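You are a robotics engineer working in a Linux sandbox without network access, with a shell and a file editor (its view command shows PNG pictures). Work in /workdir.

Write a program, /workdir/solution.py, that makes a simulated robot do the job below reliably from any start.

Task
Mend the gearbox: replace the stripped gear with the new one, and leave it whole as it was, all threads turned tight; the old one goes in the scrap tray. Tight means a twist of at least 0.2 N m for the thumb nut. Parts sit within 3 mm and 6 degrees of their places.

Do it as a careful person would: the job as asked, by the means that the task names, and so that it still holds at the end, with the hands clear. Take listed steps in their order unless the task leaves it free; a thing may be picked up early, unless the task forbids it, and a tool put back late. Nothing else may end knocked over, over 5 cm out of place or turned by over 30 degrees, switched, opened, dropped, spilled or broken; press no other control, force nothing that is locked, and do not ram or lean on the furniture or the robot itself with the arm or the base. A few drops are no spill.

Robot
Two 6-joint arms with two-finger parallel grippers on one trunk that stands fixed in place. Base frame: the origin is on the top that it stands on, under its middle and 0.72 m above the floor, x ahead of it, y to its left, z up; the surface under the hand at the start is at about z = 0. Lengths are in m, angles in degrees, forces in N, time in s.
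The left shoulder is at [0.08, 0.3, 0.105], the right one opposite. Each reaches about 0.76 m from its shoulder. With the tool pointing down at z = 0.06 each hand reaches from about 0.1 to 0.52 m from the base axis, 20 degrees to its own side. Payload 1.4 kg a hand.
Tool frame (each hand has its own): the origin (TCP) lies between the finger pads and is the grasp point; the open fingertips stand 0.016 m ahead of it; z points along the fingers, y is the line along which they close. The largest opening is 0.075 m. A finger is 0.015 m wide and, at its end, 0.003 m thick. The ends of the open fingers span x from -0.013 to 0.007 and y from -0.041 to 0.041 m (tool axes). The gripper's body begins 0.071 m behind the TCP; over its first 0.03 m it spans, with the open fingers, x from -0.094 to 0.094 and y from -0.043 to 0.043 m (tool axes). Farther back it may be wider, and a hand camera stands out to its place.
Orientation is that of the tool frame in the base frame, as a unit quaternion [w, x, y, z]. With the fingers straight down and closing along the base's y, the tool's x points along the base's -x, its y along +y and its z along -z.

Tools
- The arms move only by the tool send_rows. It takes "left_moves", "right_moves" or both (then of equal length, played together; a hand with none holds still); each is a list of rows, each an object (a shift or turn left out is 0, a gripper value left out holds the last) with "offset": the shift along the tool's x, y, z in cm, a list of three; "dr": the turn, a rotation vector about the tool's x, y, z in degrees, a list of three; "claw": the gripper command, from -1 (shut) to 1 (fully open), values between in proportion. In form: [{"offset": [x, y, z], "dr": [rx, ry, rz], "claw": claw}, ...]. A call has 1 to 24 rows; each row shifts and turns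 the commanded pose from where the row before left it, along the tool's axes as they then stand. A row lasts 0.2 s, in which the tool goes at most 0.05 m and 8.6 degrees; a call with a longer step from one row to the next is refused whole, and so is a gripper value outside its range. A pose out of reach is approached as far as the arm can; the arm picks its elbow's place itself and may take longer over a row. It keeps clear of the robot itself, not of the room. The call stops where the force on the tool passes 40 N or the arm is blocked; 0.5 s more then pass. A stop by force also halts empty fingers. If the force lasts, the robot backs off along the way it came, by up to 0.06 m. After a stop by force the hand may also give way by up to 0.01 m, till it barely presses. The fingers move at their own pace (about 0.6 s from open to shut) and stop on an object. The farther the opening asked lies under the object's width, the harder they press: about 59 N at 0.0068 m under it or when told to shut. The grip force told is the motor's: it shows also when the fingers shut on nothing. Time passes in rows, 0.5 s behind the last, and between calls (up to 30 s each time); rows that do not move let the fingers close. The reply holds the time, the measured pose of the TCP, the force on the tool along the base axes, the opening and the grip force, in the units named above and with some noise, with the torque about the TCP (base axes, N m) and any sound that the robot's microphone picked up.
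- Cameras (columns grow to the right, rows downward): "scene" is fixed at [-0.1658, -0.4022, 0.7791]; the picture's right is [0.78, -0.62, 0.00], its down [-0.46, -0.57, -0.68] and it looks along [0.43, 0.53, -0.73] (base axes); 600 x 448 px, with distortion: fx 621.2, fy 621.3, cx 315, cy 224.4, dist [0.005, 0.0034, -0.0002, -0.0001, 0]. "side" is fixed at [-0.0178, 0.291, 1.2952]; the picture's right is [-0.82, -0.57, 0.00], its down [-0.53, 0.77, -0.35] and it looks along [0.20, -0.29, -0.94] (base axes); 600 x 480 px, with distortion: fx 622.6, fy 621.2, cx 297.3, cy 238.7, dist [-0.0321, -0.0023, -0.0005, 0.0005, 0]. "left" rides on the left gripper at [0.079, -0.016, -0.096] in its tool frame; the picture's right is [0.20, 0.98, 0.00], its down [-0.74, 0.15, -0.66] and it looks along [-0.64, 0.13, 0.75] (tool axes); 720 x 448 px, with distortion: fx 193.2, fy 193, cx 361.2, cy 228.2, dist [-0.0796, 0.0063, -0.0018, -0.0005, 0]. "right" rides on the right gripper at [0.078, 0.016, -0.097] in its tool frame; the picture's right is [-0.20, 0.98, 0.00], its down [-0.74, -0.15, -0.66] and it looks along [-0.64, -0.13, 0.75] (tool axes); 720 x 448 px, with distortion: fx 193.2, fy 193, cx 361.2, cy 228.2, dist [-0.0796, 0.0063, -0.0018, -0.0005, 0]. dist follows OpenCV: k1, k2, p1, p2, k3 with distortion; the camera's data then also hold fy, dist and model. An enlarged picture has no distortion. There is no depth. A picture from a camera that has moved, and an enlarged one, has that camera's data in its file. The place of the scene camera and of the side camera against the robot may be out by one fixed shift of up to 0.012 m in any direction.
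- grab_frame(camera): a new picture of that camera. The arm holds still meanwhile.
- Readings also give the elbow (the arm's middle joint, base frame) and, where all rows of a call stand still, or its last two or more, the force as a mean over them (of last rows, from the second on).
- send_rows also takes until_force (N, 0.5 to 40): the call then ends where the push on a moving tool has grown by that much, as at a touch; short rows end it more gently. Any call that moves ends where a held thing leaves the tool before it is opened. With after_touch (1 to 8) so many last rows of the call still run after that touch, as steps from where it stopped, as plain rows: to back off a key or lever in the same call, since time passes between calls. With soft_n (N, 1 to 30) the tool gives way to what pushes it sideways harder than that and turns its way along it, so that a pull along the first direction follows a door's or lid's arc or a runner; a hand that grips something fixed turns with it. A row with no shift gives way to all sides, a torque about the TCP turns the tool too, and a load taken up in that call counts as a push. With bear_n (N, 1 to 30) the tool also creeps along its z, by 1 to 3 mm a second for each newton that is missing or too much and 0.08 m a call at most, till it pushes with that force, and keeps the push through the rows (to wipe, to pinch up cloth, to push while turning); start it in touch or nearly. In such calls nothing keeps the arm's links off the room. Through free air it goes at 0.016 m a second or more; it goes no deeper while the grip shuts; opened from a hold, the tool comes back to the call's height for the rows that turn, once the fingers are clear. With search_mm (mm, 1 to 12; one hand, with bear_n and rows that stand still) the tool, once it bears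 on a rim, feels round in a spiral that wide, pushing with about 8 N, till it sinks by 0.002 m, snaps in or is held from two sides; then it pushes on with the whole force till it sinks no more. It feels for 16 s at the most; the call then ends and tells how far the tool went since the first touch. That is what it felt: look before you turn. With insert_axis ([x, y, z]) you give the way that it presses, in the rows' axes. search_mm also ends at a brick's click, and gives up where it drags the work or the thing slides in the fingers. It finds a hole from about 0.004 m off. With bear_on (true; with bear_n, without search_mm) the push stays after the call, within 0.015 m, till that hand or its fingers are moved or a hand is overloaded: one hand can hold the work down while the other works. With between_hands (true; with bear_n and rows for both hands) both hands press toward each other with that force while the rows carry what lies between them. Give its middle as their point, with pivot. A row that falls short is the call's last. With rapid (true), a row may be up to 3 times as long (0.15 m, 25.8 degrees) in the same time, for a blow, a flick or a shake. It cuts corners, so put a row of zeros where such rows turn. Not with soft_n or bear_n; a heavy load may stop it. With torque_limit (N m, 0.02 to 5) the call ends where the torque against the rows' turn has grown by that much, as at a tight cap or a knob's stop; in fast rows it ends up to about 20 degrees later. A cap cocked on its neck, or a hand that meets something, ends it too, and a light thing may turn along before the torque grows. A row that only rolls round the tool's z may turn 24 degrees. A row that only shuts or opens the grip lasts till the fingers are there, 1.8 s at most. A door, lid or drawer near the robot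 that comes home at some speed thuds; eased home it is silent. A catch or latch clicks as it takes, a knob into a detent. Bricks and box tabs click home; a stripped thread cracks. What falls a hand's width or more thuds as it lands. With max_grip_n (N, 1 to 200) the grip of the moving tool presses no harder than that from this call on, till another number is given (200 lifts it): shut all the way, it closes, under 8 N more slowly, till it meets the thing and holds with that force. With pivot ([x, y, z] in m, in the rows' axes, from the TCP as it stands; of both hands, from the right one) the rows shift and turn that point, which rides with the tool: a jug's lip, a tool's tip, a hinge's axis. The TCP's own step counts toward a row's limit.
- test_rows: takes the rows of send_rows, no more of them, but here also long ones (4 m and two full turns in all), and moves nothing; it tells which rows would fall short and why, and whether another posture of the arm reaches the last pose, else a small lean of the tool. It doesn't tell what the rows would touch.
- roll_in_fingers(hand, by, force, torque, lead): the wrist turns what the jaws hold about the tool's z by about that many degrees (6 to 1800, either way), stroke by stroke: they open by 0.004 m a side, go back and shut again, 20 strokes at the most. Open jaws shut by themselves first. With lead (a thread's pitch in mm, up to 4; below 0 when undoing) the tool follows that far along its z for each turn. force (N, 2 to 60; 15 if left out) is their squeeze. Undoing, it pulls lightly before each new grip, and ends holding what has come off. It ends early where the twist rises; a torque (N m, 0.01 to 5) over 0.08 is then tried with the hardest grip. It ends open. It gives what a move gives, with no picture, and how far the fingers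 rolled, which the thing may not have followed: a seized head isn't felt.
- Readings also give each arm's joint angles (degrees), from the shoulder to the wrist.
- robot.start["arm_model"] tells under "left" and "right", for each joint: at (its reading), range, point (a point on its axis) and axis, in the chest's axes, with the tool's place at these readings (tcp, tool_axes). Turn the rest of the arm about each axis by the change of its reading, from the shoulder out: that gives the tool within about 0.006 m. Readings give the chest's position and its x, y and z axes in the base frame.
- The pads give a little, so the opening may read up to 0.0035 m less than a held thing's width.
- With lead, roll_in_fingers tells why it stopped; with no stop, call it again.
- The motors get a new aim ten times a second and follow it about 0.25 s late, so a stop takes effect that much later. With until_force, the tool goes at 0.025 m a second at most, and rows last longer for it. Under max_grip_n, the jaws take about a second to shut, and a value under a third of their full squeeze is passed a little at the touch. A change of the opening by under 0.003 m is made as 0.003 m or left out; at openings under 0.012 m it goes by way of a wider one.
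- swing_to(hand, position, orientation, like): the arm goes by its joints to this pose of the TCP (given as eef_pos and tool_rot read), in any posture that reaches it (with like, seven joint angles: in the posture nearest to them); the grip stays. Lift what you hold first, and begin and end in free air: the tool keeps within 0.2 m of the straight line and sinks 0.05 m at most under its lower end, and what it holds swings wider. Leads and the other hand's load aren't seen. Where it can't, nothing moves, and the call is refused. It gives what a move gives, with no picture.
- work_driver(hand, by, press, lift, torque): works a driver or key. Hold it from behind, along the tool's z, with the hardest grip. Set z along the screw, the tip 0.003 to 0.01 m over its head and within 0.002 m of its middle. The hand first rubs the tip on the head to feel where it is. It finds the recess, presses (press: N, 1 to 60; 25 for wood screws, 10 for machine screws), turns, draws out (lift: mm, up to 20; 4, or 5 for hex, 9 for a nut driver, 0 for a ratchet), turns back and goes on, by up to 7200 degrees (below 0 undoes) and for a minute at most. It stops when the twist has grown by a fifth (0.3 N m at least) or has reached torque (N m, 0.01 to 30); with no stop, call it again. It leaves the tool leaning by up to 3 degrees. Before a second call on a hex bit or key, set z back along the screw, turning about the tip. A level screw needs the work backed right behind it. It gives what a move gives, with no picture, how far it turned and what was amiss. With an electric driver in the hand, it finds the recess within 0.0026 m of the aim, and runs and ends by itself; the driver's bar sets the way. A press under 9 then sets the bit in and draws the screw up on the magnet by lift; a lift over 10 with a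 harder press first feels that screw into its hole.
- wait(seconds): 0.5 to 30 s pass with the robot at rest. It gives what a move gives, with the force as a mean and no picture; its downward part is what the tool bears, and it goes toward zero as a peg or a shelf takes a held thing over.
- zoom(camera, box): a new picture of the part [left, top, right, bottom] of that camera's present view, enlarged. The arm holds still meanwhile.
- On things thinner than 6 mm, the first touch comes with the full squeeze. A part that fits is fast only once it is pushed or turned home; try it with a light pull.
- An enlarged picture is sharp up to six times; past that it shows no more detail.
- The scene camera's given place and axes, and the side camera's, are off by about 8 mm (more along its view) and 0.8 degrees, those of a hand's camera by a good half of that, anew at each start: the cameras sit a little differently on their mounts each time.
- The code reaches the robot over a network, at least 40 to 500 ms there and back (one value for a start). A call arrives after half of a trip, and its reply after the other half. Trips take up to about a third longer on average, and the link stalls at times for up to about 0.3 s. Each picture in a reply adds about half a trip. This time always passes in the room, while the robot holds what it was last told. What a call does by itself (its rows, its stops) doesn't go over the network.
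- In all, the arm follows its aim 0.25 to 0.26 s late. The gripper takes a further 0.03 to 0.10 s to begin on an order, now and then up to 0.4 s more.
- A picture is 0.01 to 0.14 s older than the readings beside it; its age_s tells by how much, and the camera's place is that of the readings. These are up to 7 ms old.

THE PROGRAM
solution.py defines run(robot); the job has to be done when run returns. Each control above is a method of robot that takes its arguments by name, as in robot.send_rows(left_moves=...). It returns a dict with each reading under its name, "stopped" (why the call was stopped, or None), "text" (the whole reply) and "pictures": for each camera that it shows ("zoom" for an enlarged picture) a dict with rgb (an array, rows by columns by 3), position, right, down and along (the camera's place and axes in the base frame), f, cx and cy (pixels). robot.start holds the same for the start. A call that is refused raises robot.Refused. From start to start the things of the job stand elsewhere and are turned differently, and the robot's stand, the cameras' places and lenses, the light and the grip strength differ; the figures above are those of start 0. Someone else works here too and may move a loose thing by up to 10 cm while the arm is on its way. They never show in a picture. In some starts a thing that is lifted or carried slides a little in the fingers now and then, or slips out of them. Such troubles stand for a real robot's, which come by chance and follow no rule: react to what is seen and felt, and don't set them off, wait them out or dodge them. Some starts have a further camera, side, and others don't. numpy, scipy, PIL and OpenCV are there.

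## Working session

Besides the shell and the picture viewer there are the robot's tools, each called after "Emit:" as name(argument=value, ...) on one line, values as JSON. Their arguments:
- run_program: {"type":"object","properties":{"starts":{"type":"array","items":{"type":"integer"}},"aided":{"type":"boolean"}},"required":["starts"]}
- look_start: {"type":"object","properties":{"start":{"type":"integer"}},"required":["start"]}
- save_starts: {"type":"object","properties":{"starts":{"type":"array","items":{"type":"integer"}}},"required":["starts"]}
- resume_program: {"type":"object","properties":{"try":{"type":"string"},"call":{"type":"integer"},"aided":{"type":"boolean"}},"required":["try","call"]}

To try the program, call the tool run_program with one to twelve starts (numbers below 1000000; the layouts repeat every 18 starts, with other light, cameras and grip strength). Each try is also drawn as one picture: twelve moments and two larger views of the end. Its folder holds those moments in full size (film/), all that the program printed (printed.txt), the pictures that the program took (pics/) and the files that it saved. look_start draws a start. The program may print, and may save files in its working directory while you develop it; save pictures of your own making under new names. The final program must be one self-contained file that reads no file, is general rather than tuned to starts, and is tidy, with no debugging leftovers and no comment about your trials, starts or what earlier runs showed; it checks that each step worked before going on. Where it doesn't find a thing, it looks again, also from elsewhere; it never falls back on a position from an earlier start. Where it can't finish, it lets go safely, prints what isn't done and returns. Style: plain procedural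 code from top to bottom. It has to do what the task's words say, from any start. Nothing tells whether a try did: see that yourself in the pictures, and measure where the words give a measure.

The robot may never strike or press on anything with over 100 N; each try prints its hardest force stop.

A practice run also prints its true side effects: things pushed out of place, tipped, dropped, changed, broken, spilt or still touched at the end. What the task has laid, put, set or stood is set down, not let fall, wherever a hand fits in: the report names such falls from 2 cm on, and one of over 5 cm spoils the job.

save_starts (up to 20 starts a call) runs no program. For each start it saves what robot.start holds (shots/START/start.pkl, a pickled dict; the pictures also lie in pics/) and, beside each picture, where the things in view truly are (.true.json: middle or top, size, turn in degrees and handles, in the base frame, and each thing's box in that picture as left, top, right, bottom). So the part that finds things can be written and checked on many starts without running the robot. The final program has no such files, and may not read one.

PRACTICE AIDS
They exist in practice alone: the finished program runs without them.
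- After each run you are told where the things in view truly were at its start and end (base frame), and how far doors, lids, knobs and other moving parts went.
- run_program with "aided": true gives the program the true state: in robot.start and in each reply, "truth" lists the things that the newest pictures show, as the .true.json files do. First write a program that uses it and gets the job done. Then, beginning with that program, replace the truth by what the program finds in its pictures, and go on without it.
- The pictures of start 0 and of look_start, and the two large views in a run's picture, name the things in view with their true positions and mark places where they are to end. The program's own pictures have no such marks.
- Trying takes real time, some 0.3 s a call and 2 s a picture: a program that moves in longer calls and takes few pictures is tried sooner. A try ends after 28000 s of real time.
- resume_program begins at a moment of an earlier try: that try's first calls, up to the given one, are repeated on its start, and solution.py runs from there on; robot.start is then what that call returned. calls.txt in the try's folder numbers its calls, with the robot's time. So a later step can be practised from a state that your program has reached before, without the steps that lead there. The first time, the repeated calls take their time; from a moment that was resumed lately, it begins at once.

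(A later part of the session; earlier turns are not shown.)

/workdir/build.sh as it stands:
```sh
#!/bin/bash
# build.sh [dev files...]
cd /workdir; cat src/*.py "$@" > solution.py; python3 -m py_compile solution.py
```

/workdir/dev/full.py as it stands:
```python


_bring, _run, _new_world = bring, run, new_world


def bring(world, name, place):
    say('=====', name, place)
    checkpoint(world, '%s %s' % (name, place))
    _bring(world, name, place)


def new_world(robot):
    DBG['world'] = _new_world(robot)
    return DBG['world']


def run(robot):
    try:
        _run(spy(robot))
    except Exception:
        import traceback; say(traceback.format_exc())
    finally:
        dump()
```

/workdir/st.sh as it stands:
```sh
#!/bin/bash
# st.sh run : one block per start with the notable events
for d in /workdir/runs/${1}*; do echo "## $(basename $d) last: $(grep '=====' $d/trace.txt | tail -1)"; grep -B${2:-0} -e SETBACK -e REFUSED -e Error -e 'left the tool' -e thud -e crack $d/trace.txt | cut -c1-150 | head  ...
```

Emit:
run_program(starts=[287,288,289,290,291,292,293,294], aided=true)

```text
start 287: the program ran to its end; ended at 1476 s after 1014 calls; force stops 0; side effects: none; picture: runs/054_start287/film.png
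truly, at the start (base frame, m): gearbox base middle [0.313, 0.288, 0.038], turned -128.0 degrees; output gear middle [0.276, 0.24, 0.054], turned -128.0 degrees; spacer middle [0.328, 0.307, 0.019], turned -128.0 degrees; gear middle [0.253, -0.063, 0.016], turned -104.0 degrees; blue gear middle [0.328, 0.307, 0.04], turned -128.0 degrees; spacer middle [0.302, 0.273, 0.05], turned -128.0 degrees; pillar middle [0.381, 0.376, 0.035], turned -128.0 degrees; pillar middle [0.244, 0.199, 0.035], turned -128.0 degrees; gearbox cover middle [0.313, 0.288, 0.063], turned -128.0 degrees; shaft collar middle [0.276, 0.24, 0.068], turned -128.0 degrees; thumb nut middle [0.381, 0.376, 0.07], turned -128.0 degrees; thumb nut middle [0.244, 0.199, 0.07], turned -128.0 degrees; winch motor middle [0.354, 0.341, 0.082], turned -128.0 degrees; spool middle [0.276, 0.24, 0.088], turned -128.0 degrees; stripped gear middle [0.302, 0.273, 0.03], turned -128.0 degrees; scrap tray top [0.274, 0.51, 0.004], turned -87.0 degrees
truly, at the end (base frame, m): gearbox base middle [0.307, 0.29, 0.038], turned -129.0 degrees; output gear middle [0.269, 0.243, 0.054], turned -124.0 degrees; spacer middle [0.323, 0.309, 0.019], turned -130.0 degrees; gear middle [0.296, 0.276, 0.03], turned 126.0 degrees; blue gear middle [0.322, 0.309, 0.04], turned -131.0 degrees; spacer middle [0.296, 0.276, 0.05], turned -116.0 degrees; pillar middle [0.377, 0.377, 0.035], turned -129.0 degrees; pillar middle [0.237, 0.203, 0.035], turned -129.0 degrees; gearbox cover middle [0.307, 0.289, 0.063], turned -129.0 degrees; shaft collar middle [0.269, 0.243, 0.068], turned -128.0 degrees; thumb nut middle [0.377, 0.377, 0.07], turned -127.0 degrees; thumb nut middle [0.237, 0.203, 0.07], turned -164.0 degrees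; winch motor middle [0.349, 0.341, 0.082], turned -129.0 degrees; spool middle [0.269, 0.243, 0.088], turned -124.0 degrees; stripped gear middle [0.275, 0.509, 0.02], turned 97.0 degrees; scrap tray top [0.274, 0.51, 0.004], turned -87.0 degrees
The gearbox is mended, and the stripped gear lies in the scrap tray.

start 288: the program ran to its end; ended at 1704 s after 1025 calls; force stops 0; side effects: none; picture: runs/054_start288/film.png
truly, at the start (base frame, m): gearbox base middle [0.399, -0.011, 0.038], turned -88.0 degrees; output gear middle [0.401, -0.071, 0.054], turned -88.0 degrees; spacer middle [0.398, 0.014, 0.019], turned -88.0 degrees; gear middle [0.239, -0.177, 0.016], turned -100.0 degrees; blue gear middle [0.398, 0.014, 0.04], turned -88.0 degrees; pillar middle [0.395, 0.101, 0.035], turned -88.0 degrees; pillar middle [0.402, -0.123, 0.035], turned -88.0 degrees; gearbox cover middle [0.399, -0.011, 0.063], turned -88.0 degrees; shaft collar middle [0.401, -0.071, 0.068], turned -88.0 degrees; thumb nut middle [0.395, 0.101, 0.07], turned -88.0 degrees; thumb nut middle [0.402, -0.123, 0.07], turned -88.0 degrees; winch motor middle [0.396, 0.056, 0.082], turned -88.0 degrees; spool middle [0.401, -0.071, 0.088], turned -88.0 degrees; stripped gear middle [0.399, -0.029, 0.03], turned -88.0 degrees; scrap tray top [0.239, 0.153, 0.004], turned 137.0 degrees; scrap tray middle [0.239, 0.153, 0.015], turned 137.0 degrees
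truly, at the end (base frame, m): gearbox base middle [0.401, -0.011, 0.038], turned -89.0 degrees; output gear middle [0.402, -0.071, 0.054], turned -86.0 degrees; spacer middle [0.4, 0.014, 0.019], turned -90.0 degrees; gear middle [0.401, -0.029, 0.03], turned 139.0 degrees; blue gear middle [0.4, 0.013, 0.04], turned -88.0 degrees; pillar middle [0.399, 0.101, 0.035], turned -89.0 degrees; pillar middle [0.403, -0.123, 0.035], turned -89.0 degrees; gearbox cover middle [0.401, -0.011, 0.063], turned -89.0 degrees; shaft collar middle [0.402, -0.071, 0.068], turned -84.0 degrees; thumb nut middle [0.399, 0.101, 0.07], turned -113.0 degrees; thumb nut middle [0.403, -0.123, 0.07], turned 71.0 degrees; winch motor middle [0.4, 0.056, 0.082], turned -89.0 degrees; spool middle [0.402, -0.071, 0.088], turned -86.0 degrees; stripped gear middle [0.236, 0.154, 0.02], turned 70.0 degrees; scrap tray top [0.239, 0.153, 0.004], turned 137.0 degrees; scrap tray middle [0.239, 0.153, 0.015], turned 137.0 degrees
The gearbox is mended, and the stripped gear lies in the scrap tray.

start 289: the program ran to its end; ended at 1924 s after 1157 calls; force stops 0; side effects: none; picture: runs/054_start289/film.png
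truly, at the start (base frame, m): gearbox base middle [0.235, 0.218, 0.038], turned -129.0 degrees; output gear middle [0.197, 0.171, 0.054], turned -129.0 degrees; gear middle [0.325, -0.007, 0.016], turned -3.0 degrees; blue gear middle [0.25, 0.238, 0.04], turned -129.0 degrees; pillar middle [0.305, 0.306, 0.035], turned -129.0 degrees; pillar middle [0.165, 0.131, 0.035], turned -129.0 degrees; gearbox cover middle [0.235, 0.218, 0.063], turned -129.0 degrees; shaft collar middle [0.197, 0.171, 0.068], turned -129.0 degrees; thumb nut middle [0.305, 0.306, 0.07], turned -129.0 degrees; thumb nut middle [0.165, 0.131, 0.07], turned -129.0 degrees; winch motor middle [0.277, 0.271, 0.082], turned -129.0 degrees; spool middle [0.197, 0.171, 0.088], turned -129.0 degrees; stripped gear middle [0.224, 0.204, 0.03], turned -129.0 degrees; scrap tray top [0.274, 0.51, 0.004], turned -87.0 degrees; leaflet middle [0.52, 0.267, 0.133], turned -84.0 degrees; scrap tray middle [0.274, 0.51, 0.015], turned -87.0 degrees
truly, at the end (base frame, m): gearbox base middle [0.229, 0.226, 0.038], turned -129.0 degrees; output gear middle [0.191, 0.179, 0.054], turned -129.0 degrees; spacer middle [0.244, 0.245, 0.019], turned -129.0 degrees; gear middle [0.217, 0.212, 0.03], turned 145.0 degrees; blue gear middle [0.244, 0.245, 0.04], turned -128.0 degrees; spacer middle [0.217, 0.212, 0.05], turned -129.0 degrees; pillar middle [0.299, 0.313, 0.035], turned -129.0 degrees; pillar middle [0.158, 0.139, 0.035], turned -129.0 degrees; gearbox cover middle [0.228, 0.225, 0.063], turned -129.0 degrees; shaft collar middle [0.19, 0.179, 0.068], turned -129.0 degrees; thumb nut middle [0.299, 0.313, 0.07], turned 42.0 degrees; thumb nut middle [0.158, 0.138, 0.07], turned -90.0 degrees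; winch motor middle [0.271, 0.277, 0.082], turned -130.0 degrees; spool middle [0.191, 0.179, 0.088], turned -129.0 degrees; stripped gear middle [0.273, 0.51, 0.02], turned 39.0 degrees; scrap tray top [0.274, 0.51, 0.004], turned -87.0 degrees
The gearbox is mended, and the stripped gear lies in the scrap tray.

start 290: the program ran to its end; ended at 2060 s after 1307 calls; force stops 0; side effects: none; picture: runs/054_start290/film.png
truly, at the start (base frame, m): gearbox base middle [0.183, 0.05, 0.038], turned -92.0 degrees; output gear middle [0.181, -0.01, 0.054], turned -92.0 degrees; spacer middle [0.184, 0.075, 0.019], turned -92.0 degrees; gear middle [0.385, -0.149, 0.016], turned -153.0 degrees; blue gear middle [0.184, 0.075, 0.04], turned -92.0 degrees; pillar middle [0.188, 0.162, 0.035], turned -92.0 degrees; pillar middle [0.179, -0.061, 0.035], turned -92.0 degrees; gearbox cover middle [0.183, 0.05, 0.063], turned -92.0 degrees; shaft collar middle [0.181, -0.01, 0.068], turned -92.0 degrees; thumb nut middle [0.188, 0.162, 0.07], turned -92.0 degrees; thumb nut middle [0.179, -0.062, 0.07], turned -92.0 degrees; winch motor middle [0.186, 0.117, 0.082], turned -92.0 degrees; spool middle [0.181, -0.01, 0.088], turned -92.0 degrees; stripped gear middle [0.182, 0.033, 0.03], turned -92.0 degrees; scrap tray top [0.379, 0.045, 0.004], turned -138.0 degrees; scrap tray middle [0.379, 0.045, 0.015], turned -138.0 degrees
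truly, at the end (base frame, m): gearbox base middle [0.186, 0.05, 0.038], turned -94.0 degrees; output gear middle [0.182, -0.01, 0.054], turned -94.0 degrees; spacer middle [0.187, 0.075, 0.019], turned -95.0 degrees; gear middle [0.185, 0.033, 0.03], turned 113.0 degrees; blue gear middle [0.187, 0.075, 0.04], turned -94.0 degrees; spacer middle [0.185, 0.032, 0.05], turned -92.0 degrees; pillar middle [0.192, 0.162, 0.035], turned -94.0 degrees; pillar middle [0.179, -0.062, 0.035], turned -94.0 degrees; gearbox cover middle [0.186, 0.05, 0.063], turned -94.0 degrees; shaft collar middle [0.182, -0.01, 0.068], turned -93.0 degrees; thumb nut middle [0.193, 0.162, 0.07], turned -89.0 degrees; thumb nut middle [0.179, -0.062, 0.07], turned -171.0 degrees; winch motor middle [0.19, 0.117, 0.082], turned -94.0 degrees; spool middle [0.182, -0.01, 0.088], turned -95.0 degrees; stripped gear middle [0.379, 0.048, 0.02], turned 93.0 degrees; scrap tray top [0.379, 0.045, 0.004], turned -138.0 degrees
The gearbox is mended, and the stripped gear lies in the scrap tray.

start 291: the program ran to its end; ended at 1469 s after 998 calls; force stops 0; side effects: none; picture: runs/054_start291/film.png
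truly, at the start (base frame, m): gearbox base middle [0.248, -0.05, 0.038], turned -108.0 degrees; output gear middle [0.229, -0.108, 0.054], turned -108.0 degrees; gear middle [0.331, -0.246, 0.016], turned 177.0 degrees; blue gear middle [0.256, -0.027, 0.04], turned -108.0 degrees; pillar middle [0.284, 0.056, 0.035], turned -108.0 degrees; pillar middle [0.213, -0.157, 0.035], turned -108.0 degrees; gearbox cover middle [0.248, -0.05, 0.063], turned -108.0 degrees; thumb nut middle [0.284, 0.056, 0.07], turned -108.0 degrees; thumb nut middle [0.213, -0.157, 0.07], turned -108.0 degrees; winch motor middle [0.27, 0.013, 0.082], turned -108.0 degrees; spool middle [0.229, -0.108, 0.088], turned -108.0 degrees; stripped gear middle [0.243, -0.067, 0.03], turned -108.0 degrees; scrap tray top [0.324, 0.26, 0.004], turned -87.0 degrees; scrap tray middle [0.324, 0.26, 0.015], turned -87.0 degrees; leaflet middle [0.574, -0.05, 0.133], turned -86.0 degrees
truly, at the end (base frame, m): gearbox base middle [0.248, -0.051, 0.038], turned -108.0 degrees; output gear middle [0.23, -0.108, 0.054], turned -113.0 degrees; gear middle [0.242, -0.067, 0.03], turned 175.0 degrees; blue gear middle [0.256, -0.027, 0.04], turned -131.0 degrees; spacer middle [0.242, -0.067, 0.05], turned -95.0 degrees; pillar middle [0.213, -0.157, 0.035], turned -108.0 degrees; gearbox cover middle [0.248, -0.051, 0.063], turned -108.0 degrees; thumb nut middle [0.283, 0.056, 0.07], turned -11.0 degrees; thumb nut middle [0.213, -0.157, 0.07], turned -87.0 degrees; winch motor middle [0.269, 0.013, 0.082], turned -109.0 degrees; spool middle [0.23, -0.108, 0.088], turned -113.0 degrees; stripped gear middle [0.325, 0.259, 0.02], turned 115.0 degrees; scrap tray top [0.324, 0.26, 0.004], turned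 -87.0 degrees; scrap tray middle [0.324, 0.26, 0.015], turned -87.0 degrees
The gearbox is mended, and the stripped gear lies in the scrap tray.

start 292: the program ran to its end; ended at 1281 s after 899 calls; force stops 0; side effects: none; picture: runs/054_start292/film.png
truly, at the start (base frame, m): gearbox base middle [0.316, -0.17, 0.038], turned -76.0 degrees; output gear middle [0.331, -0.228, 0.054], turned -76.0 degrees; gear middle [0.176, -0.063, 0.016], turned 59.0 degrees; blue gear middle [0.31, -0.146, 0.04], turned -76.0 degrees; pillar middle [0.289, -0.061, 0.035], turned -76.0 degrees; gearbox cover middle [0.316, -0.17, 0.063], turned -76.0 degrees; thumb nut middle [0.289, -0.061, 0.07], turned -76.0 degrees; thumb nut middle [0.344, -0.279, 0.07], turned -76.0 degrees; winch motor middle [0.3, -0.105, 0.082], turned -76.0 degrees; spool middle [0.331, -0.228, 0.088], turned -76.0 degrees; stripped gear middle [0.321, -0.187, 0.03], turned -76.0 degrees; scrap tray top [0.324, 0.16, 0.004], turned -87.0 degrees; scrap tray middle [0.324, 0.16, 0.015], turned -87.0 degrees; leaflet middle [0.515, -0.109, 0.133], turned -93.0 degrees
truly, at the end (base frame, m): gearbox base middle [0.313, -0.172, 0.038], turned -77.0 degrees; output gear middle [0.326, -0.23, 0.054], turned -77.0 degrees; gear middle [0.317, -0.189, 0.03], turned -18.0 degrees; blue gear middle [0.307, -0.148, 0.04], turned -77.0 degrees; pillar middle [0.287, -0.063, 0.035], turned -77.0 degrees; pillar middle [0.338, -0.281, 0.035], turned -77.0 degrees; gearbox cover middle [0.313, -0.172, 0.063], turned -77.0 degrees; thumb nut middle [0.287, -0.063, 0.07], turned 102.0 degrees; thumb nut middle [0.338, -0.281, 0.07], turned -71.0 degrees; winch motor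 middle [0.298, -0.107, 0.082], turned -77.0 degrees; spool middle [0.326, -0.23, 0.088], turned -76.0 degrees; stripped gear middle [0.324, 0.163, 0.02], turned 62.0 degrees; scrap tray top [0.324, 0.16, 0.004], turned -87.0 degrees; scrap tray middle [0.324, 0.16, 0.015], turned -87.0 degrees; leaflet middle [0.515, -0.109, 0.133], turned -93.0 degrees
The gearbox is mended, and the stripped gear lies in the scrap tray.

start 293: the program ran to its end; ended at 2006 s after 1332 calls; force stops 0; side effects: none; picture: runs/054_start293/film.png
truly, at the start (base frame, m): gearbox base middle [0.211, 0.024, 0.038], turned -143.0 degrees; output gear middle [0.162, -0.012, 0.054], turned -143.0 degrees; gear middle [0.255, -0.28, 0.016], turned -46.0 degrees; blue gear middle [0.23, 0.038, 0.04], turned -143.0 degrees; pillar middle [0.3, 0.091, 0.035], turned -143.0 degrees; pillar middle [0.121, -0.043, 0.035], turned -143.0 degrees; gearbox cover middle [0.211, 0.024, 0.063], turned -143.0 degrees; shaft collar middle [0.162, -0.012, 0.068], turned -143.0 degrees; thumb nut middle [0.3, 0.091, 0.07], turned -143.0 degrees; thumb nut middle [0.121, -0.043, 0.07], turned -143.0 degrees; winch motor middle [0.264, 0.064, 0.082], turned -143.0 degrees; spool middle [0.162, -0.012, 0.088], turned -143.0 degrees; stripped gear middle [0.196, 0.013, 0.03], turned -143.0 degrees; scrap tray top [0.274, 0.31, 0.004], turned -87.0 degrees; scrap tray middle [0.274, 0.31, 0.015], turned -87.0 degrees; leaflet middle [0.467, 0.009, 0.133], turned -86.0 degrees
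truly, at the end (base frame, m): gearbox base middle [0.208, 0.023, 0.038], turned -146.0 degrees; output gear middle [0.159, -0.011, 0.054], turned -142.0 degrees; gear middle [0.194, 0.013, 0.03], turned 169.0 degrees; blue gear middle [0.228, 0.037, 0.04], turned -147.0 degrees; spacer middle [0.194, 0.013, 0.05], turned -146.0 degrees; pillar middle [0.3, 0.086, 0.035], turned -146.0 degrees; pillar middle [0.116, -0.04, 0.035], turned -146.0 degrees; gearbox cover middle [0.208, 0.023, 0.063], turned -146.0 degrees; shaft collar middle [0.159, -0.011, 0.068], turned -145.0 degrees; thumb nut middle [0.301, 0.086, 0.07], turned -178.0 degrees; thumb nut middle [0.116, -0.04, 0.07], turned 107.0 degrees; winch motor middle [0.263, 0.061, 0.082], turned -146.0 degrees; spool middle [0.159, -0.011, 0.088], turned -142.0 degrees; stripped gear middle [0.273, 0.312, 0.02], turned 122.0 degrees; scrap tray top [0.274, 0.31, 0.004], turned -87.0 degrees; scrap tray middle [0.274, 0.31, 0.015], turned -87.0 degrees
The gearbox is mended, and the stripped gear lies in the scrap tray.

start 294: the program ran to its end; ended at 1593 s after 921 calls; force stops 0; side effects: none; picture: runs/054_start294/film.png
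truly, at the start (base frame, m): gearbox base middle [0.203, -0.041, 0.038], turned -80.0 degrees; output gear middle [0.213, -0.1, 0.054], turned -80.0 degrees; gear middle [0.258, -0.254, 0.016], turned -114.0 degrees; blue gear middle [0.198, -0.017, 0.04], turned -80.0 degrees; pillar middle [0.222, -0.151, 0.035], turned -80.0 degrees; gearbox cover middle [0.203, -0.041, 0.063], turned -80.0 degrees; thumb nut middle [0.183, 0.07, 0.07], turned -80.0 degrees; thumb nut middle [0.222, -0.151, 0.07], turned -80.0 degrees; winch motor middle [0.191, 0.025, 0.082], turned -80.0 degrees; spool middle [0.213, -0.1, 0.088], turned -80.0 degrees; stripped gear middle [0.206, -0.058, 0.03], turned -80.0 degrees; scrap tray top [0.324, 0.26, 0.004], turned -87.0 degrees; scrap tray middle [0.324, 0.26, 0.015], turned -87.0 degrees; leaflet middle [0.547, 0.022, 0.133], turned -89.0 degrees
truly, at the end (base frame, m): gearbox base middle [0.205, -0.041, 0.038], turned -81.0 degrees; output gear middle [0.214, -0.101, 0.054], turned -83.0 degrees; gear middle [0.208, -0.059, 0.03], turned 168.0 degrees; blue gear middle [0.201, -0.017, 0.04], turned -80.0 degrees; spacer middle [0.208, -0.059, 0.05], turned -81.0 degrees; pillar middle [0.223, -0.152, 0.035], turned -81.0 degrees; gearbox cover middle [0.205, -0.042, 0.063], turned -81.0 degrees; thumb nut middle [0.187, 0.07, 0.07], turned -137.0 degrees; thumb nut middle [0.223, -0.152, 0.07], turned 1.0 degrees; winch motor middle [0.195, 0.025, 0.082], turned -82.0 degrees; spool middle [0.214, -0.101, 0.088], turned -82.0 degrees; stripped gear middle [0.324, 0.259, 0.02], turned 115.0 degrees; scrap tray top [0.324, 0.26, 0.004], turned -87.0 degrees; scrap tray middle [0.324, 0.26, 0.015], turned -87.0 degrees
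The gearbox is mended, and the stripped gear lies in the scrap tray.
```

```bash
cd /workdir; python3 final.py >/dev/null; cmp solution.py old/final_v11.py; ./st.sh 054 0 6; python3 t22.py 054
```

```text
## 054_start287 last: [969 1411s] ===== spool box
## 054_start288 last: [981 1638s] ===== spool box
## 054_start289 last: [1113 1852s] ===== spool box
[517 878s] SETBACK the new gear is not where it was
## 054_start290 last: [1258 1972s] ===== spool box
## 054_start291 last: [953 1400s] ===== spool box
[441 679s] SETBACK the new gear is not where it was
## 054_start292 last: [857 1228s] ===== spool box
## 054_start293 last: [1284 1920s] ===== spool box
## 054_start294 last: [875 1516s] ===== spool box
287 motor 3 0 0 -3 -4 0 3 7 30 30@0 53@4
287 spool 3 3 0 2 6 4 35 28@0 28@3 28@6 38@9
288 motor 2 4 2 9 21 22@0 26@3 30@5 34@9 38@11 44@14
288 spool 2 3 3 3 20 31@0 24@3 34@4 27@5 36@6 34@9
289 motor 0 3 4 0 8 9 34 32@0 34@1b-1 27@3b-2 30@4b-3
289 spool -1 10 16 17@0 11@4 12@6 23@9 26@11 30@14 35@16 47@19
290 motor 2 11 10@0 20@3 15@5 24@8 20@11 28@14 31@16 38@19 49@21
290 spool 0 0 0 0 3 6 10 38 32@0 34@2 48@3b-1
291 motor -1 1 3 3 21 19@0 27@2 33@5 36@7 35@10 53@13
291 spool -2 3 13 11@0 21@3 15@6 23@8 28@10 30@13 38@15 41@18
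292 motor 0 -1 -4 -1 0 -3 4 21 23@0 33@3 47@6
292 spool 0 3 12 9@0 16@3 21@5 34@8 28@10 33@13 37@16 48@18
293 motor -5 -1 1 9 25 21@0 35@3 30@5 33@8 40@11 47@13
293 spool -1 1 -2 3 1 4 7 35 41@0 35@3 44@5
294 motor 4 12 16@0 19@3 24@5 40@8 28@11 36@14 45@16
294 spool 0 0 1 10 21 34@0 22@2 35@5 34@8 41@9b-1 43@10b-2
```

```bash
cd /workdir && ./build.sh dev/debug.py dev/full.py
```

```text
(no output)
```

Emit:
run_program(starts=[295,296,297,298,299,300,301,302], aided=true)

```text
start 295: the program ran to its end; ended at 1761 s after 977 calls; force stops 0; side effects: none; picture: runs/055_start295/film.png
truly, at the start (base frame, m): gearbox base middle [0.235, 0.003, 0.038], turned -119.0 degrees; output gear middle [0.205, -0.05, 0.054], turned -119.0 degrees; gear middle [0.239, -0.266, 0.016], turned -180.0 degrees; blue gear middle [0.247, 0.024, 0.04], turned -119.0 degrees; pillar middle [0.289, 0.101, 0.035], turned -119.0 degrees; pillar middle [0.18, -0.095, 0.035], turned -119.0 degrees; gearbox cover middle [0.235, 0.003, 0.063], turned -119.0 degrees; shaft collar middle [0.205, -0.05, 0.068], turned -119.0 degrees; thumb nut middle [0.289, 0.101, 0.07], turned -119.0 degrees; thumb nut middle [0.18, -0.095, 0.07], turned -119.0 degrees; winch motor middle [0.267, 0.061, 0.082], turned -119.0 degrees; spool middle [0.205, -0.05, 0.088], turned -119.0 degrees; stripped gear middle [0.226, -0.013, 0.03], turned -119.0 degrees; scrap tray top [0.324, 0.26, 0.004], turned -87.0 degrees; scrap tray middle [0.324, 0.26, 0.015], turned -87.0 degrees; leaflet middle [0.554, -0.106, 0.133], turned -81.0 degrees
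truly, at the end (base frame, m): gearbox base middle [0.233, 0.004, 0.038], turned -120.0 degrees; output gear middle [0.203, -0.048, 0.054], turned -115.0 degrees; gear middle [0.224, -0.011, 0.03], turned -74.0 degrees; blue gear middle [0.245, 0.025, 0.04], turned -120.0 degrees; spacer middle [0.224, -0.011, 0.05], turned -119.0 degrees; pillar middle [0.177, -0.093, 0.035], turned -120.0 degrees; gearbox cover middle [0.233, 0.004, 0.063], turned -120.0 degrees; shaft collar middle [0.202, -0.048, 0.068], turned -122.0 degrees; thumb nut middle [0.289, 0.101, 0.07], turned -110.0 degrees; thumb nut middle [0.177, -0.093, 0.07], turned -96.0 degrees; winch motor middle [0.266, 0.062, 0.082], turned -120.0 degrees; spool middle [0.203, -0.048, 0.088], turned -115.0 degrees; stripped gear middle [0.321, 0.262, 0.02], turned 122.0 degrees; scrap tray top [0.324, 0.26, 0.004], turned -87.0 degrees; scrap tray middle [0.324, 0.26, 0.015], turned -87.0 degrees
The gearbox is mended, and the stripped gear lies in the scrap tray.

start 296: the program ran to its end; ended at 1782 s after 1231 calls; force stops 0; side effects: none; picture: runs/055_start296/film.png
truly, at the start (base frame, m): gearbox base middle [0.362, 0.04, 0.038], turned -134.0 degrees; output gear middle [0.32, -0.003, 0.054], turned -134.0 degrees; spacer middle [0.379, 0.057, 0.019], turned -134.0 degrees; gear middle [0.188, -0.177, 0.016], turned -138.0 degrees; blue gear middle [0.379, 0.057, 0.04], turned -134.0 degrees; pillar middle [0.44, 0.12, 0.035], turned -134.0 degrees; pillar middle [0.284, -0.041, 0.035], turned -134.0 degrees; gearbox cover middle [0.362, 0.04, 0.063], turned -134.0 degrees; shaft collar middle [0.32, -0.003, 0.068], turned -134.0 degrees; thumb nut middle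 [0.44, 0.12, 0.07], turned -134.0 degrees; thumb nut middle [0.284, -0.041, 0.07], turned -134.0 degrees; winch motor middle [0.409, 0.088, 0.082], turned -134.0 degrees; spool middle [0.32, -0.003, 0.088], turned -134.0 degrees; stripped gear middle [0.35, 0.027, 0.03], turned -134.0 degrees; scrap tray top [0.249, 0.306, 0.004], turned 4.0 degrees; scrap tray middle [0.249, 0.306, 0.015], turned 4.0 degrees
truly, at the end (base frame, m): gearbox base middle [0.36, 0.045, 0.038], turned -134.0 degrees; output gear middle [0.317, 0.002, 0.054], turned -134.0 degrees; gear middle [0.347, 0.032, 0.03], turned 39.0 degrees; blue gear middle [0.377, 0.062, 0.04], turned 34.0 degrees; spacer middle [0.347, 0.032, 0.05], turned -131.0 degrees; pillar middle [0.438, 0.125, 0.035], turned -134.0 degrees; pillar middle [0.281, -0.035, 0.035], turned -135.0 degrees; gearbox cover middle [0.359, 0.045, 0.063], turned -135.0 degrees; shaft collar middle [0.317, 0.002, 0.068], turned -134.0 degrees; thumb nut middle [0.438, 0.125, 0.07], turned -108.0 degrees; thumb nut middle [0.281, -0.035, 0.07], turned 115.0 degrees; winch motor middle [0.406, 0.092, 0.082], turned -134.0 degrees; spool middle [0.317, 0.002, 0.088], turned -134.0 degrees; stripped gear middle [0.247, 0.307, 0.02], turned -4.0 degrees; scrap tray top [0.249, 0.306, 0.004], turned 4.0 degrees; scrap tray middle [0.249, 0.306, 0.015], turned 4.0 degrees
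The gearbox is mended, and the stripped gear lies in the scrap tray.

start 297: the program ran to its end; ended at 1525 s after 988 calls; force stops 0; side effects: none; picture: runs/055_start297/film.png
truly, at the start (base frame, m): gearbox base middle [0.256, -0.044, 0.038], turned -118.0 degrees; output gear middle [0.228, -0.097, 0.054], turned -118.0 degrees; gear middle [0.427, -0.307, 0.016], turned -48.0 degrees; blue gear middle [0.268, -0.022, 0.04], turned -118.0 degrees; pillar middle [0.309, 0.055, 0.035], turned -118.0 degrees; pillar middle [0.204, -0.143, 0.035], turned -118.0 degrees; gearbox cover middle [0.256, -0.044, 0.063], turned -118.0 degrees; thumb nut middle [0.309, 0.055, 0.07], turned -118.0 degrees; thumb nut middle [0.204, -0.143, 0.07], turned -118.0 degrees; winch motor middle [0.288, 0.015, 0.082], turned -118.0 degrees; spool middle [0.228, -0.097, 0.088], turned -118.0 degrees; stripped gear middle [0.248, -0.06, 0.03], turned -118.0 degrees; scrap tray top [0.324, 0.26, 0.004], turned -87.0 degrees; scrap tray middle [0.324, 0.26, 0.015], turned -87.0 degrees; leaflet middle [0.538, 0.025, 0.133], turned -93.0 degrees
truly, at the end (base frame, m): gearbox base middle [0.258, -0.044, 0.038], turned -119.0 degrees; output gear middle [0.229, -0.098, 0.054], turned -116.0 degrees; gear middle [0.25, -0.06, 0.03], turned 111.0 degrees; blue gear middle [0.27, -0.023, 0.04], turned -118.0 degrees; spacer middle [0.25, -0.06, 0.05], turned -118.0 degrees; pillar middle [0.312, 0.054, 0.035], turned -119.0 degrees; pillar middle [0.205, -0.143, 0.035], turned -118.0 degrees; gearbox cover middle [0.258, -0.045, 0.063], turned -119.0 degrees; thumb nut middle [0.312, 0.054, 0.07], turned -121.0 degrees; thumb nut middle [0.205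, -0.143, 0.07], turned -91.0 degrees; winch motor middle [0.29, 0.014, 0.082], turned -118.0 degrees; spool middle [0.229, -0.098, 0.088], turned -116.0 degrees; stripped gear middle [0.325, 0.262, 0.02], turned 116.0 degrees; scrap tray top [0.324, 0.26, 0.004], turned -87.0 degrees; scrap tray middle [0.324, 0.26, 0.015], turned -87.0 degrees
The gearbox is mended, and the stripped gear lies in the scrap tray.

start 298: the program ran to its end; ended at 1519 s after 952 calls; force stops 0; side effects: none; picture: runs/055_start298/film.png
truly, at the start (base frame, m): gearbox base middle [0.2, -0.009, 0.038], turned -109.0 degrees; output gear middle [0.18, -0.066, 0.054], turned -109.0 degrees; spacer middle [0.208, 0.014, 0.019], turned -109.0 degrees; gear middle [0.284, -0.214, 0.016], turned 152.0 degrees; blue gear middle [0.208, 0.014, 0.04], turned -109.0 degrees; pillar middle [0.237, 0.096, 0.035], turned -109.0 degrees; pillar middle [0.163, -0.115, 0.035], turned -109.0 degrees; gearbox cover middle [0.2, -0.009, 0.063], turned -109.0 degrees; shaft collar middle [0.18, -0.066, 0.068], turned -109.0 degrees; thumb nut middle [0.237, 0.096, 0.07], turned -109.0 degrees; thumb nut middle [0.163, -0.115, 0.07], turned -109.0 degrees; winch motor middle [0.222, 0.054, 0.082], turned -109.0 degrees; spool middle [0.18, -0.066, 0.088], turned -109.0 degrees; stripped gear middle [0.194, -0.026, 0.03], turned -109.0 degrees; scrap tray top [0.324, 0.26, 0.004], turned -87.0 degrees; leaflet middle [0.53, -0.197, 0.133], turned -109.0 degrees
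truly, at the end (base frame, m): gearbox base middle [0.203, -0.01, 0.038], turned -112.0 degrees; output gear middle [0.18, -0.066, 0.054], turned -111.0 degrees; spacer middle [0.212, 0.012, 0.019], turned -112.0 degrees; gear middle [0.196, -0.027, 0.03], turned 42.0 degrees; blue gear middle [0.212, 0.013, 0.04], turned -112.0 degrees; spacer middle [0.196, -0.027, 0.05], turned -111.0 degrees; pillar middle [0.244, 0.094, 0.035], turned -112.0 degrees; gearbox cover middle [0.202, -0.011, 0.063], turned -112.0 degrees; thumb nut middle [0.244, 0.094, 0.07], turned 146.0 degrees; thumb nut middle [0.161, -0.114, 0.07], turned 77.0 degrees; winch motor middle [0.227, 0.052, 0.082], turned -112.0 degrees; spool middle [0.18, -0.066, 0.088], turned -111.0 degrees; stripped gear middle [0.324, 0.26, 0.02], turned 115.0 degrees; scrap tray top [0.324, 0.26, 0.004], turned -87.0 degrees; scrap tray middle [0.324, 0.26, 0.015], turned -87.0 degrees; leaflet middle [0.53, -0.197, 0.133], turned -109.0 degrees
The gearbox is mended, and the stripped gear lies in the scrap tray.

start 299: the program ran to its end; ended at 1928 s after 1173 calls; force stops 0; side effects: none; picture: runs/055_start299/film.png
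truly, at the start (base frame, m): gearbox base middle [0.324, 0.014, 0.038], turned -109.0 degrees; output gear middle [0.304, -0.043, 0.054], turned -109.0 degrees; spacer middle [0.332, 0.037, 0.019], turned -109.0 degrees; gear middle [0.347, -0.265, 0.016], turned 147.0 degrees; blue gear middle [0.332, 0.037, 0.04], turned -109.0 degrees; pillar middle [0.36, 0.12, 0.035], turned -109.0 degrees; pillar middle [0.288, -0.092, 0.035], turned -109.0 degrees; gearbox cover middle [0.324, 0.014, 0.063], turned -109.0 degrees; shaft collar middle [0.304, -0.043, 0.068], turned -109.0 degrees; thumb nut middle [0.36, 0.12, 0.07], turned -109.0 degrees; thumb nut middle [0.288, -0.092, 0.07], turned -109.0 degrees; winch motor middle [0.345, 0.077, 0.082], turned -109.0 degrees; spool middle [0.304, -0.043, 0.088], turned -109.0 degrees; stripped gear middle [0.318, -0.003, 0.03], turned -109.0 degrees; scrap tray top [0.324, 0.26, 0.004], turned -87.0 degrees; scrap tray middle [0.324, 0.26, 0.015], turned -87.0 degrees
truly, at the end (base frame, m): gearbox base middle [0.322, 0.016, 0.038], turned -110.0 degrees; output gear middle [0.301, -0.04, 0.054], turned -107.0 degrees; spacer middle [0.331, 0.039, 0.019], turned -107.0 degrees; gear middle [0.316, 0.0, 0.03], turned 25.0 degrees; blue gear middle [0.33, 0.039, 0.04], turned -112.0 degrees; pillar middle [0.361, 0.121, 0.035], turned -111.0 degrees; pillar middle [0.283, -0.089, 0.035], turned -110.0 degrees; gearbox cover middle [0.322, 0.016, 0.063], turned -110.0 degrees; thumb nut middle [0.361, 0.121, 0.07], turned -106.0 degrees; thumb nut middle [0.283, -0.089, 0.07], turned 157.0 degrees; winch motor middle [0.345, 0.079, 0.082], turned -110.0 degrees; spool middle [0.301, -0.04, 0.088], turned -106.0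 degrees; stripped gear middle [0.321, 0.262, 0.02], turned 96.0 degrees; scrap tray top [0.324, 0.26, 0.004], turned -87.0 degrees; scrap tray middle [0.324, 0.26, 0.015], turned -87.0 degrees
The gearbox is mended, and the stripped gear lies in the scrap tray.

start 300: the program ran to its end; ended at 1858 s after 1106 calls; force stops 0; side effects: none; picture: runs/055_start300/film.png
truly, at the start (base frame, m): gearbox base middle [0.332, -0.098, 0.038], turned -85.0 degrees; output gear middle [0.337, -0.158, 0.054], turned -85.0 degrees; gear middle [0.159, -0.222, 0.016], turned -127.0 degrees; blue gear middle [0.33, -0.073, 0.04], turned -85.0 degrees; pillar middle [0.323, 0.014, 0.035], turned -85.0 degrees; pillar middle [0.342, -0.209, 0.035], turned -85.0 degrees; gearbox cover middle [0.332, -0.098, 0.063], turned -85.0 degrees; thumb nut middle [0.323, 0.014, 0.07], turned -85.0 degrees; thumb nut middle [0.342, -0.209, 0.07], turned -85.0 degrees; winch motor middle [0.327, -0.031, 0.082], turned -85.0 degrees; spool middle [0.337, -0.158, 0.088], turned -85.0 degrees; stripped gear middle [0.334, -0.115, 0.03], turned -85.0 degrees; scrap tray top [0.274, 0.21, 0.004], turned -87.0 degrees; scrap tray middle [0.274, 0.21, 0.015], turned -87.0 degrees; leaflet middle [0.535, -0.012, 0.133], turned -97.0 degrees
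truly, at the end (base frame, m): gearbox base middle [0.326, -0.099, 0.038], turned -87.0 degrees; output gear middle [0.33, -0.159, 0.054], turned -85.0 degrees; gear middle [0.328, -0.116, 0.03], turned 143.0 degrees; blue gear middle [0.325, -0.074, 0.04], turned -87.0 degrees; pillar middle [0.32, 0.013, 0.035], turned -87.0 degrees; pillar middle [0.333, -0.21, 0.035], turned -86.0 degrees; gearbox cover middle [0.326, -0.099, 0.063], turned -87.0 degrees; shaft collar middle [0.33, -0.159, 0.068], turned -87.0 degrees; thumb nut middle [0.32, 0.013, 0.07], turned 47.0 degrees; thumb nut middle [0.333, -0.21, 0.07], turned -158.0 degrees; winch motor middle [0.323, -0.032, 0.082], turned -88.0 degrees; spool middle [0.33, -0.159, 0.088], turned -85.0 degrees; stripped gear middle [0.27, 0.215, 0.02], turned 62.0 degrees; scrap tray top [0.274, 0.21, 0.004], turned -87.0 degrees; scrap tray middle [0.274, 0.21, 0.015], turned -87.0 degrees
The gearbox is mended, and the stripped gear lies in the scrap tray.

start 301: the program ran to its end; ended at 1440 s after 985 calls; force stops 0; side effects: none; picture: runs/055_start301/film.png
truly, at the start (base frame, m): gearbox base middle [0.266, 0.033, 0.038], turned -121.0 degrees; output gear middle [0.234, -0.019, 0.054], turned -121.0 degrees; gear middle [0.22, -0.217, 0.016], turned 25.0 degrees; blue gear middle [0.279, 0.054, 0.04], turned -121.0 degrees; pillar middle [0.324, 0.128, 0.035], turned -121.0 degrees; pillar middle [0.207, -0.063, 0.035], turned -121.0 degrees; gearbox cover middle [0.266, 0.033, 0.063], turned -121.0 degrees; thumb nut middle [0.324, 0.128, 0.07], turned -121.0 degrees; thumb nut middle [0.207, -0.063, 0.07], turned -121.0 degrees; winch motor middle [0.301, 0.09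, 0.082], turned -121.0 degrees; spool middle [0.234, -0.019, 0.088], turned -121.0 degrees; stripped gear middle [0.256, 0.018, 0.03], turned -121.0 degrees; scrap tray top [0.274, 0.31, 0.004], turned -87.0 degrees; scrap tray middle [0.274, 0.31, 0.015], turned -87.0 degrees; leaflet middle [0.498, -0.153, 0.133], turned -91.0 degrees
truly, at the end (base frame, m): gearbox base middle [0.269, 0.032, 0.038], turned -123.0 degrees; output gear middle [0.237, -0.019, 0.054], turned -122.0 degrees; gear middle [0.26, 0.016, 0.03], turned -96.0 degrees; blue gear middle [0.282, 0.052, 0.04], turned -124.0 degrees; pillar middle [0.209, -0.063, 0.035], turned -123.0 degrees; gearbox cover middle [0.269, 0.031, 0.063], turned -123.0 degrees; thumb nut middle [0.33, 0.126, 0.07], turned 134.0 degrees; thumb nut middle [0.209, -0.063, 0.07], turned 114.0 degrees; winch motor middle [0.306, 0.088, 0.082], turned -123.0 degrees; spool middle [0.237, -0.019, 0.088], turned -122.0 degrees; stripped gear middle [0.275, 0.309, 0.02], turned 124.0 degrees; scrap tray top [0.274, 0.31, 0.004], turned -87.0 degrees; scrap tray middle [0.274, 0.31, 0.015], turned -87.0 degrees; leaflet middle [0.498, -0.153, 0.133], turned -91.0 degrees
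The gearbox is mended, and the stripped gear lies in the scrap tray.

start 302: the program ran to its end; ended at 1609 s after 1123 calls; force stops 0; side effects: none; picture: runs/055_start302/film.png
truly, at the start (base frame, m): gearbox base middle [0.375, -0.167, 0.038], turned -104.0 degrees; output gear middle [0.36, -0.226, 0.054], turned -104.0 degrees; spacer middle [0.381, -0.143, 0.019], turned -104.0 degrees; gear middle [0.233, -0.08, 0.016], turned 77.0 degrees; blue gear middle [0.381, -0.143, 0.04], turned -104.0 degrees; pillar middle [0.402, -0.059, 0.035], turned -104.0 degrees; pillar middle [0.347, -0.276, 0.035], turned -104.0 degrees; gearbox cover middle [0.375, -0.167, 0.063], turned -104.0 degrees; shaft collar middle [0.36, -0.226, 0.068], turned -104.0 degrees; thumb nut middle [0.402, -0.059, 0.07], turned -104.0 degrees; thumb nut middle [0.347, -0.276, 0.07], turned -104.0 degrees; winch motor middle [0.391, -0.102, 0.082], turned -104.0 degrees; spool middle [0.36, -0.226, 0.088], turned -104.0 degrees; stripped gear middle [0.37, -0.184, 0.03], turned -104.0 degrees; scrap tray top [0.324, 0.26, 0.004], turned -87.0 degrees; scrap tray middle [0.324, 0.26, 0.015], turned -87.0 degrees
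truly, at the end (base frame, m): gearbox base middle [0.374, -0.168, 0.038], turned -105.0 degrees; output gear middle [0.358, -0.226, 0.054], turned -103.0 degrees; spacer middle [0.381, -0.144, 0.019], turned -106.0 degrees; gear middle [0.37, -0.185, 0.03], turned -55.0 degrees; blue gear middle [0.381, -0.144, 0.04], turned -106.0 degrees; spacer middle [0.37, -0.185, 0.05], turned -105.0 degrees; pillar middle [0.404, -0.06, 0.035], turned -105.0 degrees; pillar middle [0.344, -0.276, 0.035], turned -105.0 degrees; gearbox cover middle [0.374, -0.168, 0.063], turned -106.0 degrees; shaft collar middle [0.358, -0.226, 0.068], turned -105.0 degrees; thumb nut middle [0.404, -0.06, 0.07], turned -155.0 degrees; thumb nut middle [0.344, -0.276, 0.07], turned -93.0 degrees; winch motor middle [0.392, -0.104, 0.082], turned -106.0 degrees; spool middle [0.358, -0.226, 0.088], turned -104.0 degrees; stripped gear middle [0.319, 0.262, 0.02], turned 82.0 degrees; scrap tray top [0.324, 0.26, 0.004], turned -87.0 degrees
The gearbox is mended, and the stripped gear lies in the scrap tray.
```

```bash
cd /workdir && python3 final.py >/dev/null; cmp solution.py old/final_v11.py; ./st.sh 055 0 6; python3 t22.py 055
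```

```text
## 055_start295 last: [926 1662s] ===== spool box
[439 817s] SETBACK the new gear is not where it was
## 055_start296 last: [1183 1707s] ===== spool box
[512 766s] send_rows stopped in row 6 (left hand): the held thing left the tool; the commanded pose is now the measured one stopped in row 6 (left han
[512 766s] SETBACK the blue gear has left the fingers
## 055_start297 last: [935 1436s] ===== spool box
[445 708s] SETBACK the new gear is not where it was
## 055_start298 last: [905 1437s] ===== spool box
## 055_start299 last: [1124 1840s] ===== spool box
## 055_start300 last: [1064 1790s] ===== spool box
## 055_start301 last: [940 1372s] ===== spool box
[564 816s] send_rows stopped in row 4 (left hand): the held thing left the tool; the commanded pose is now the measured one stopped in row 4 (left han
[564 816s] SETBACK the nut by the motor has left the fingers
--
[590 848s] SETBACK the left hand does not get to the nut by the motor
## 055_start302 last: [1057 1520s] ===== spool box
[1066 1533s] SETBACK the spool is not where it was
295 motor 1 4 3 3 8 20 34@0 33@2 26@4 50@7 43@10
295 spool 13 10@0 7@2 13@5 17@7 17@10 31@12 30@15 32@17 34@20 42@22
296 motor -9 -13 -5 0 10 14@0 26@2 17@5 25@7 42@10 43@13
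296 spool 0 0 3 3 5 6 32 31@0 27@2 30@5 37@6b-1
297 motor -3 -2 3 -2 2 6 28 20@0 32@3 40@5 46@7
297 spool 0 -5 1 0 6 7 27 27@0 27@2 43@4 42@7
298 motor 0 0 0 11 20@0 15@2 18@6 29@8 25@11 26@13 50@16
298 spool 3 0 1 1 2 4 8 38 32@0 40@2 46@5b-1
299 motor 2 2 0 0 2 9 21 20@0 29@2 37@5 41@8
299 spool 1 10 21@0 15@3 19@6 25@9 19@11 28@14 34@17 39@19 44@22
300 motor 0 3 2 0 5 7 27 21@0 24@4 35@7 47@9
300 spool 1 -2 3 -2 1 3 6 7 30 41@0 38@2
301 motor 3 0 -2 0 -4 0 3 6 32 36@0 51@3
301 spool 0 3 19 17@0 13@2 18@4 23@7 27@9 27@11 41@13 37@15
302 motor -3 0 3 13 21@0 16@2 24@5 31@8 27@11 46@12b-1 38@15b-1
302 spool 4 0 3 0 1 30 21@0 30@3 32@5 39@8 47@11
```

```bash
cd /workdir; ./build.sh dev/debug.py dev/full.py
```

```text
(no output)
```

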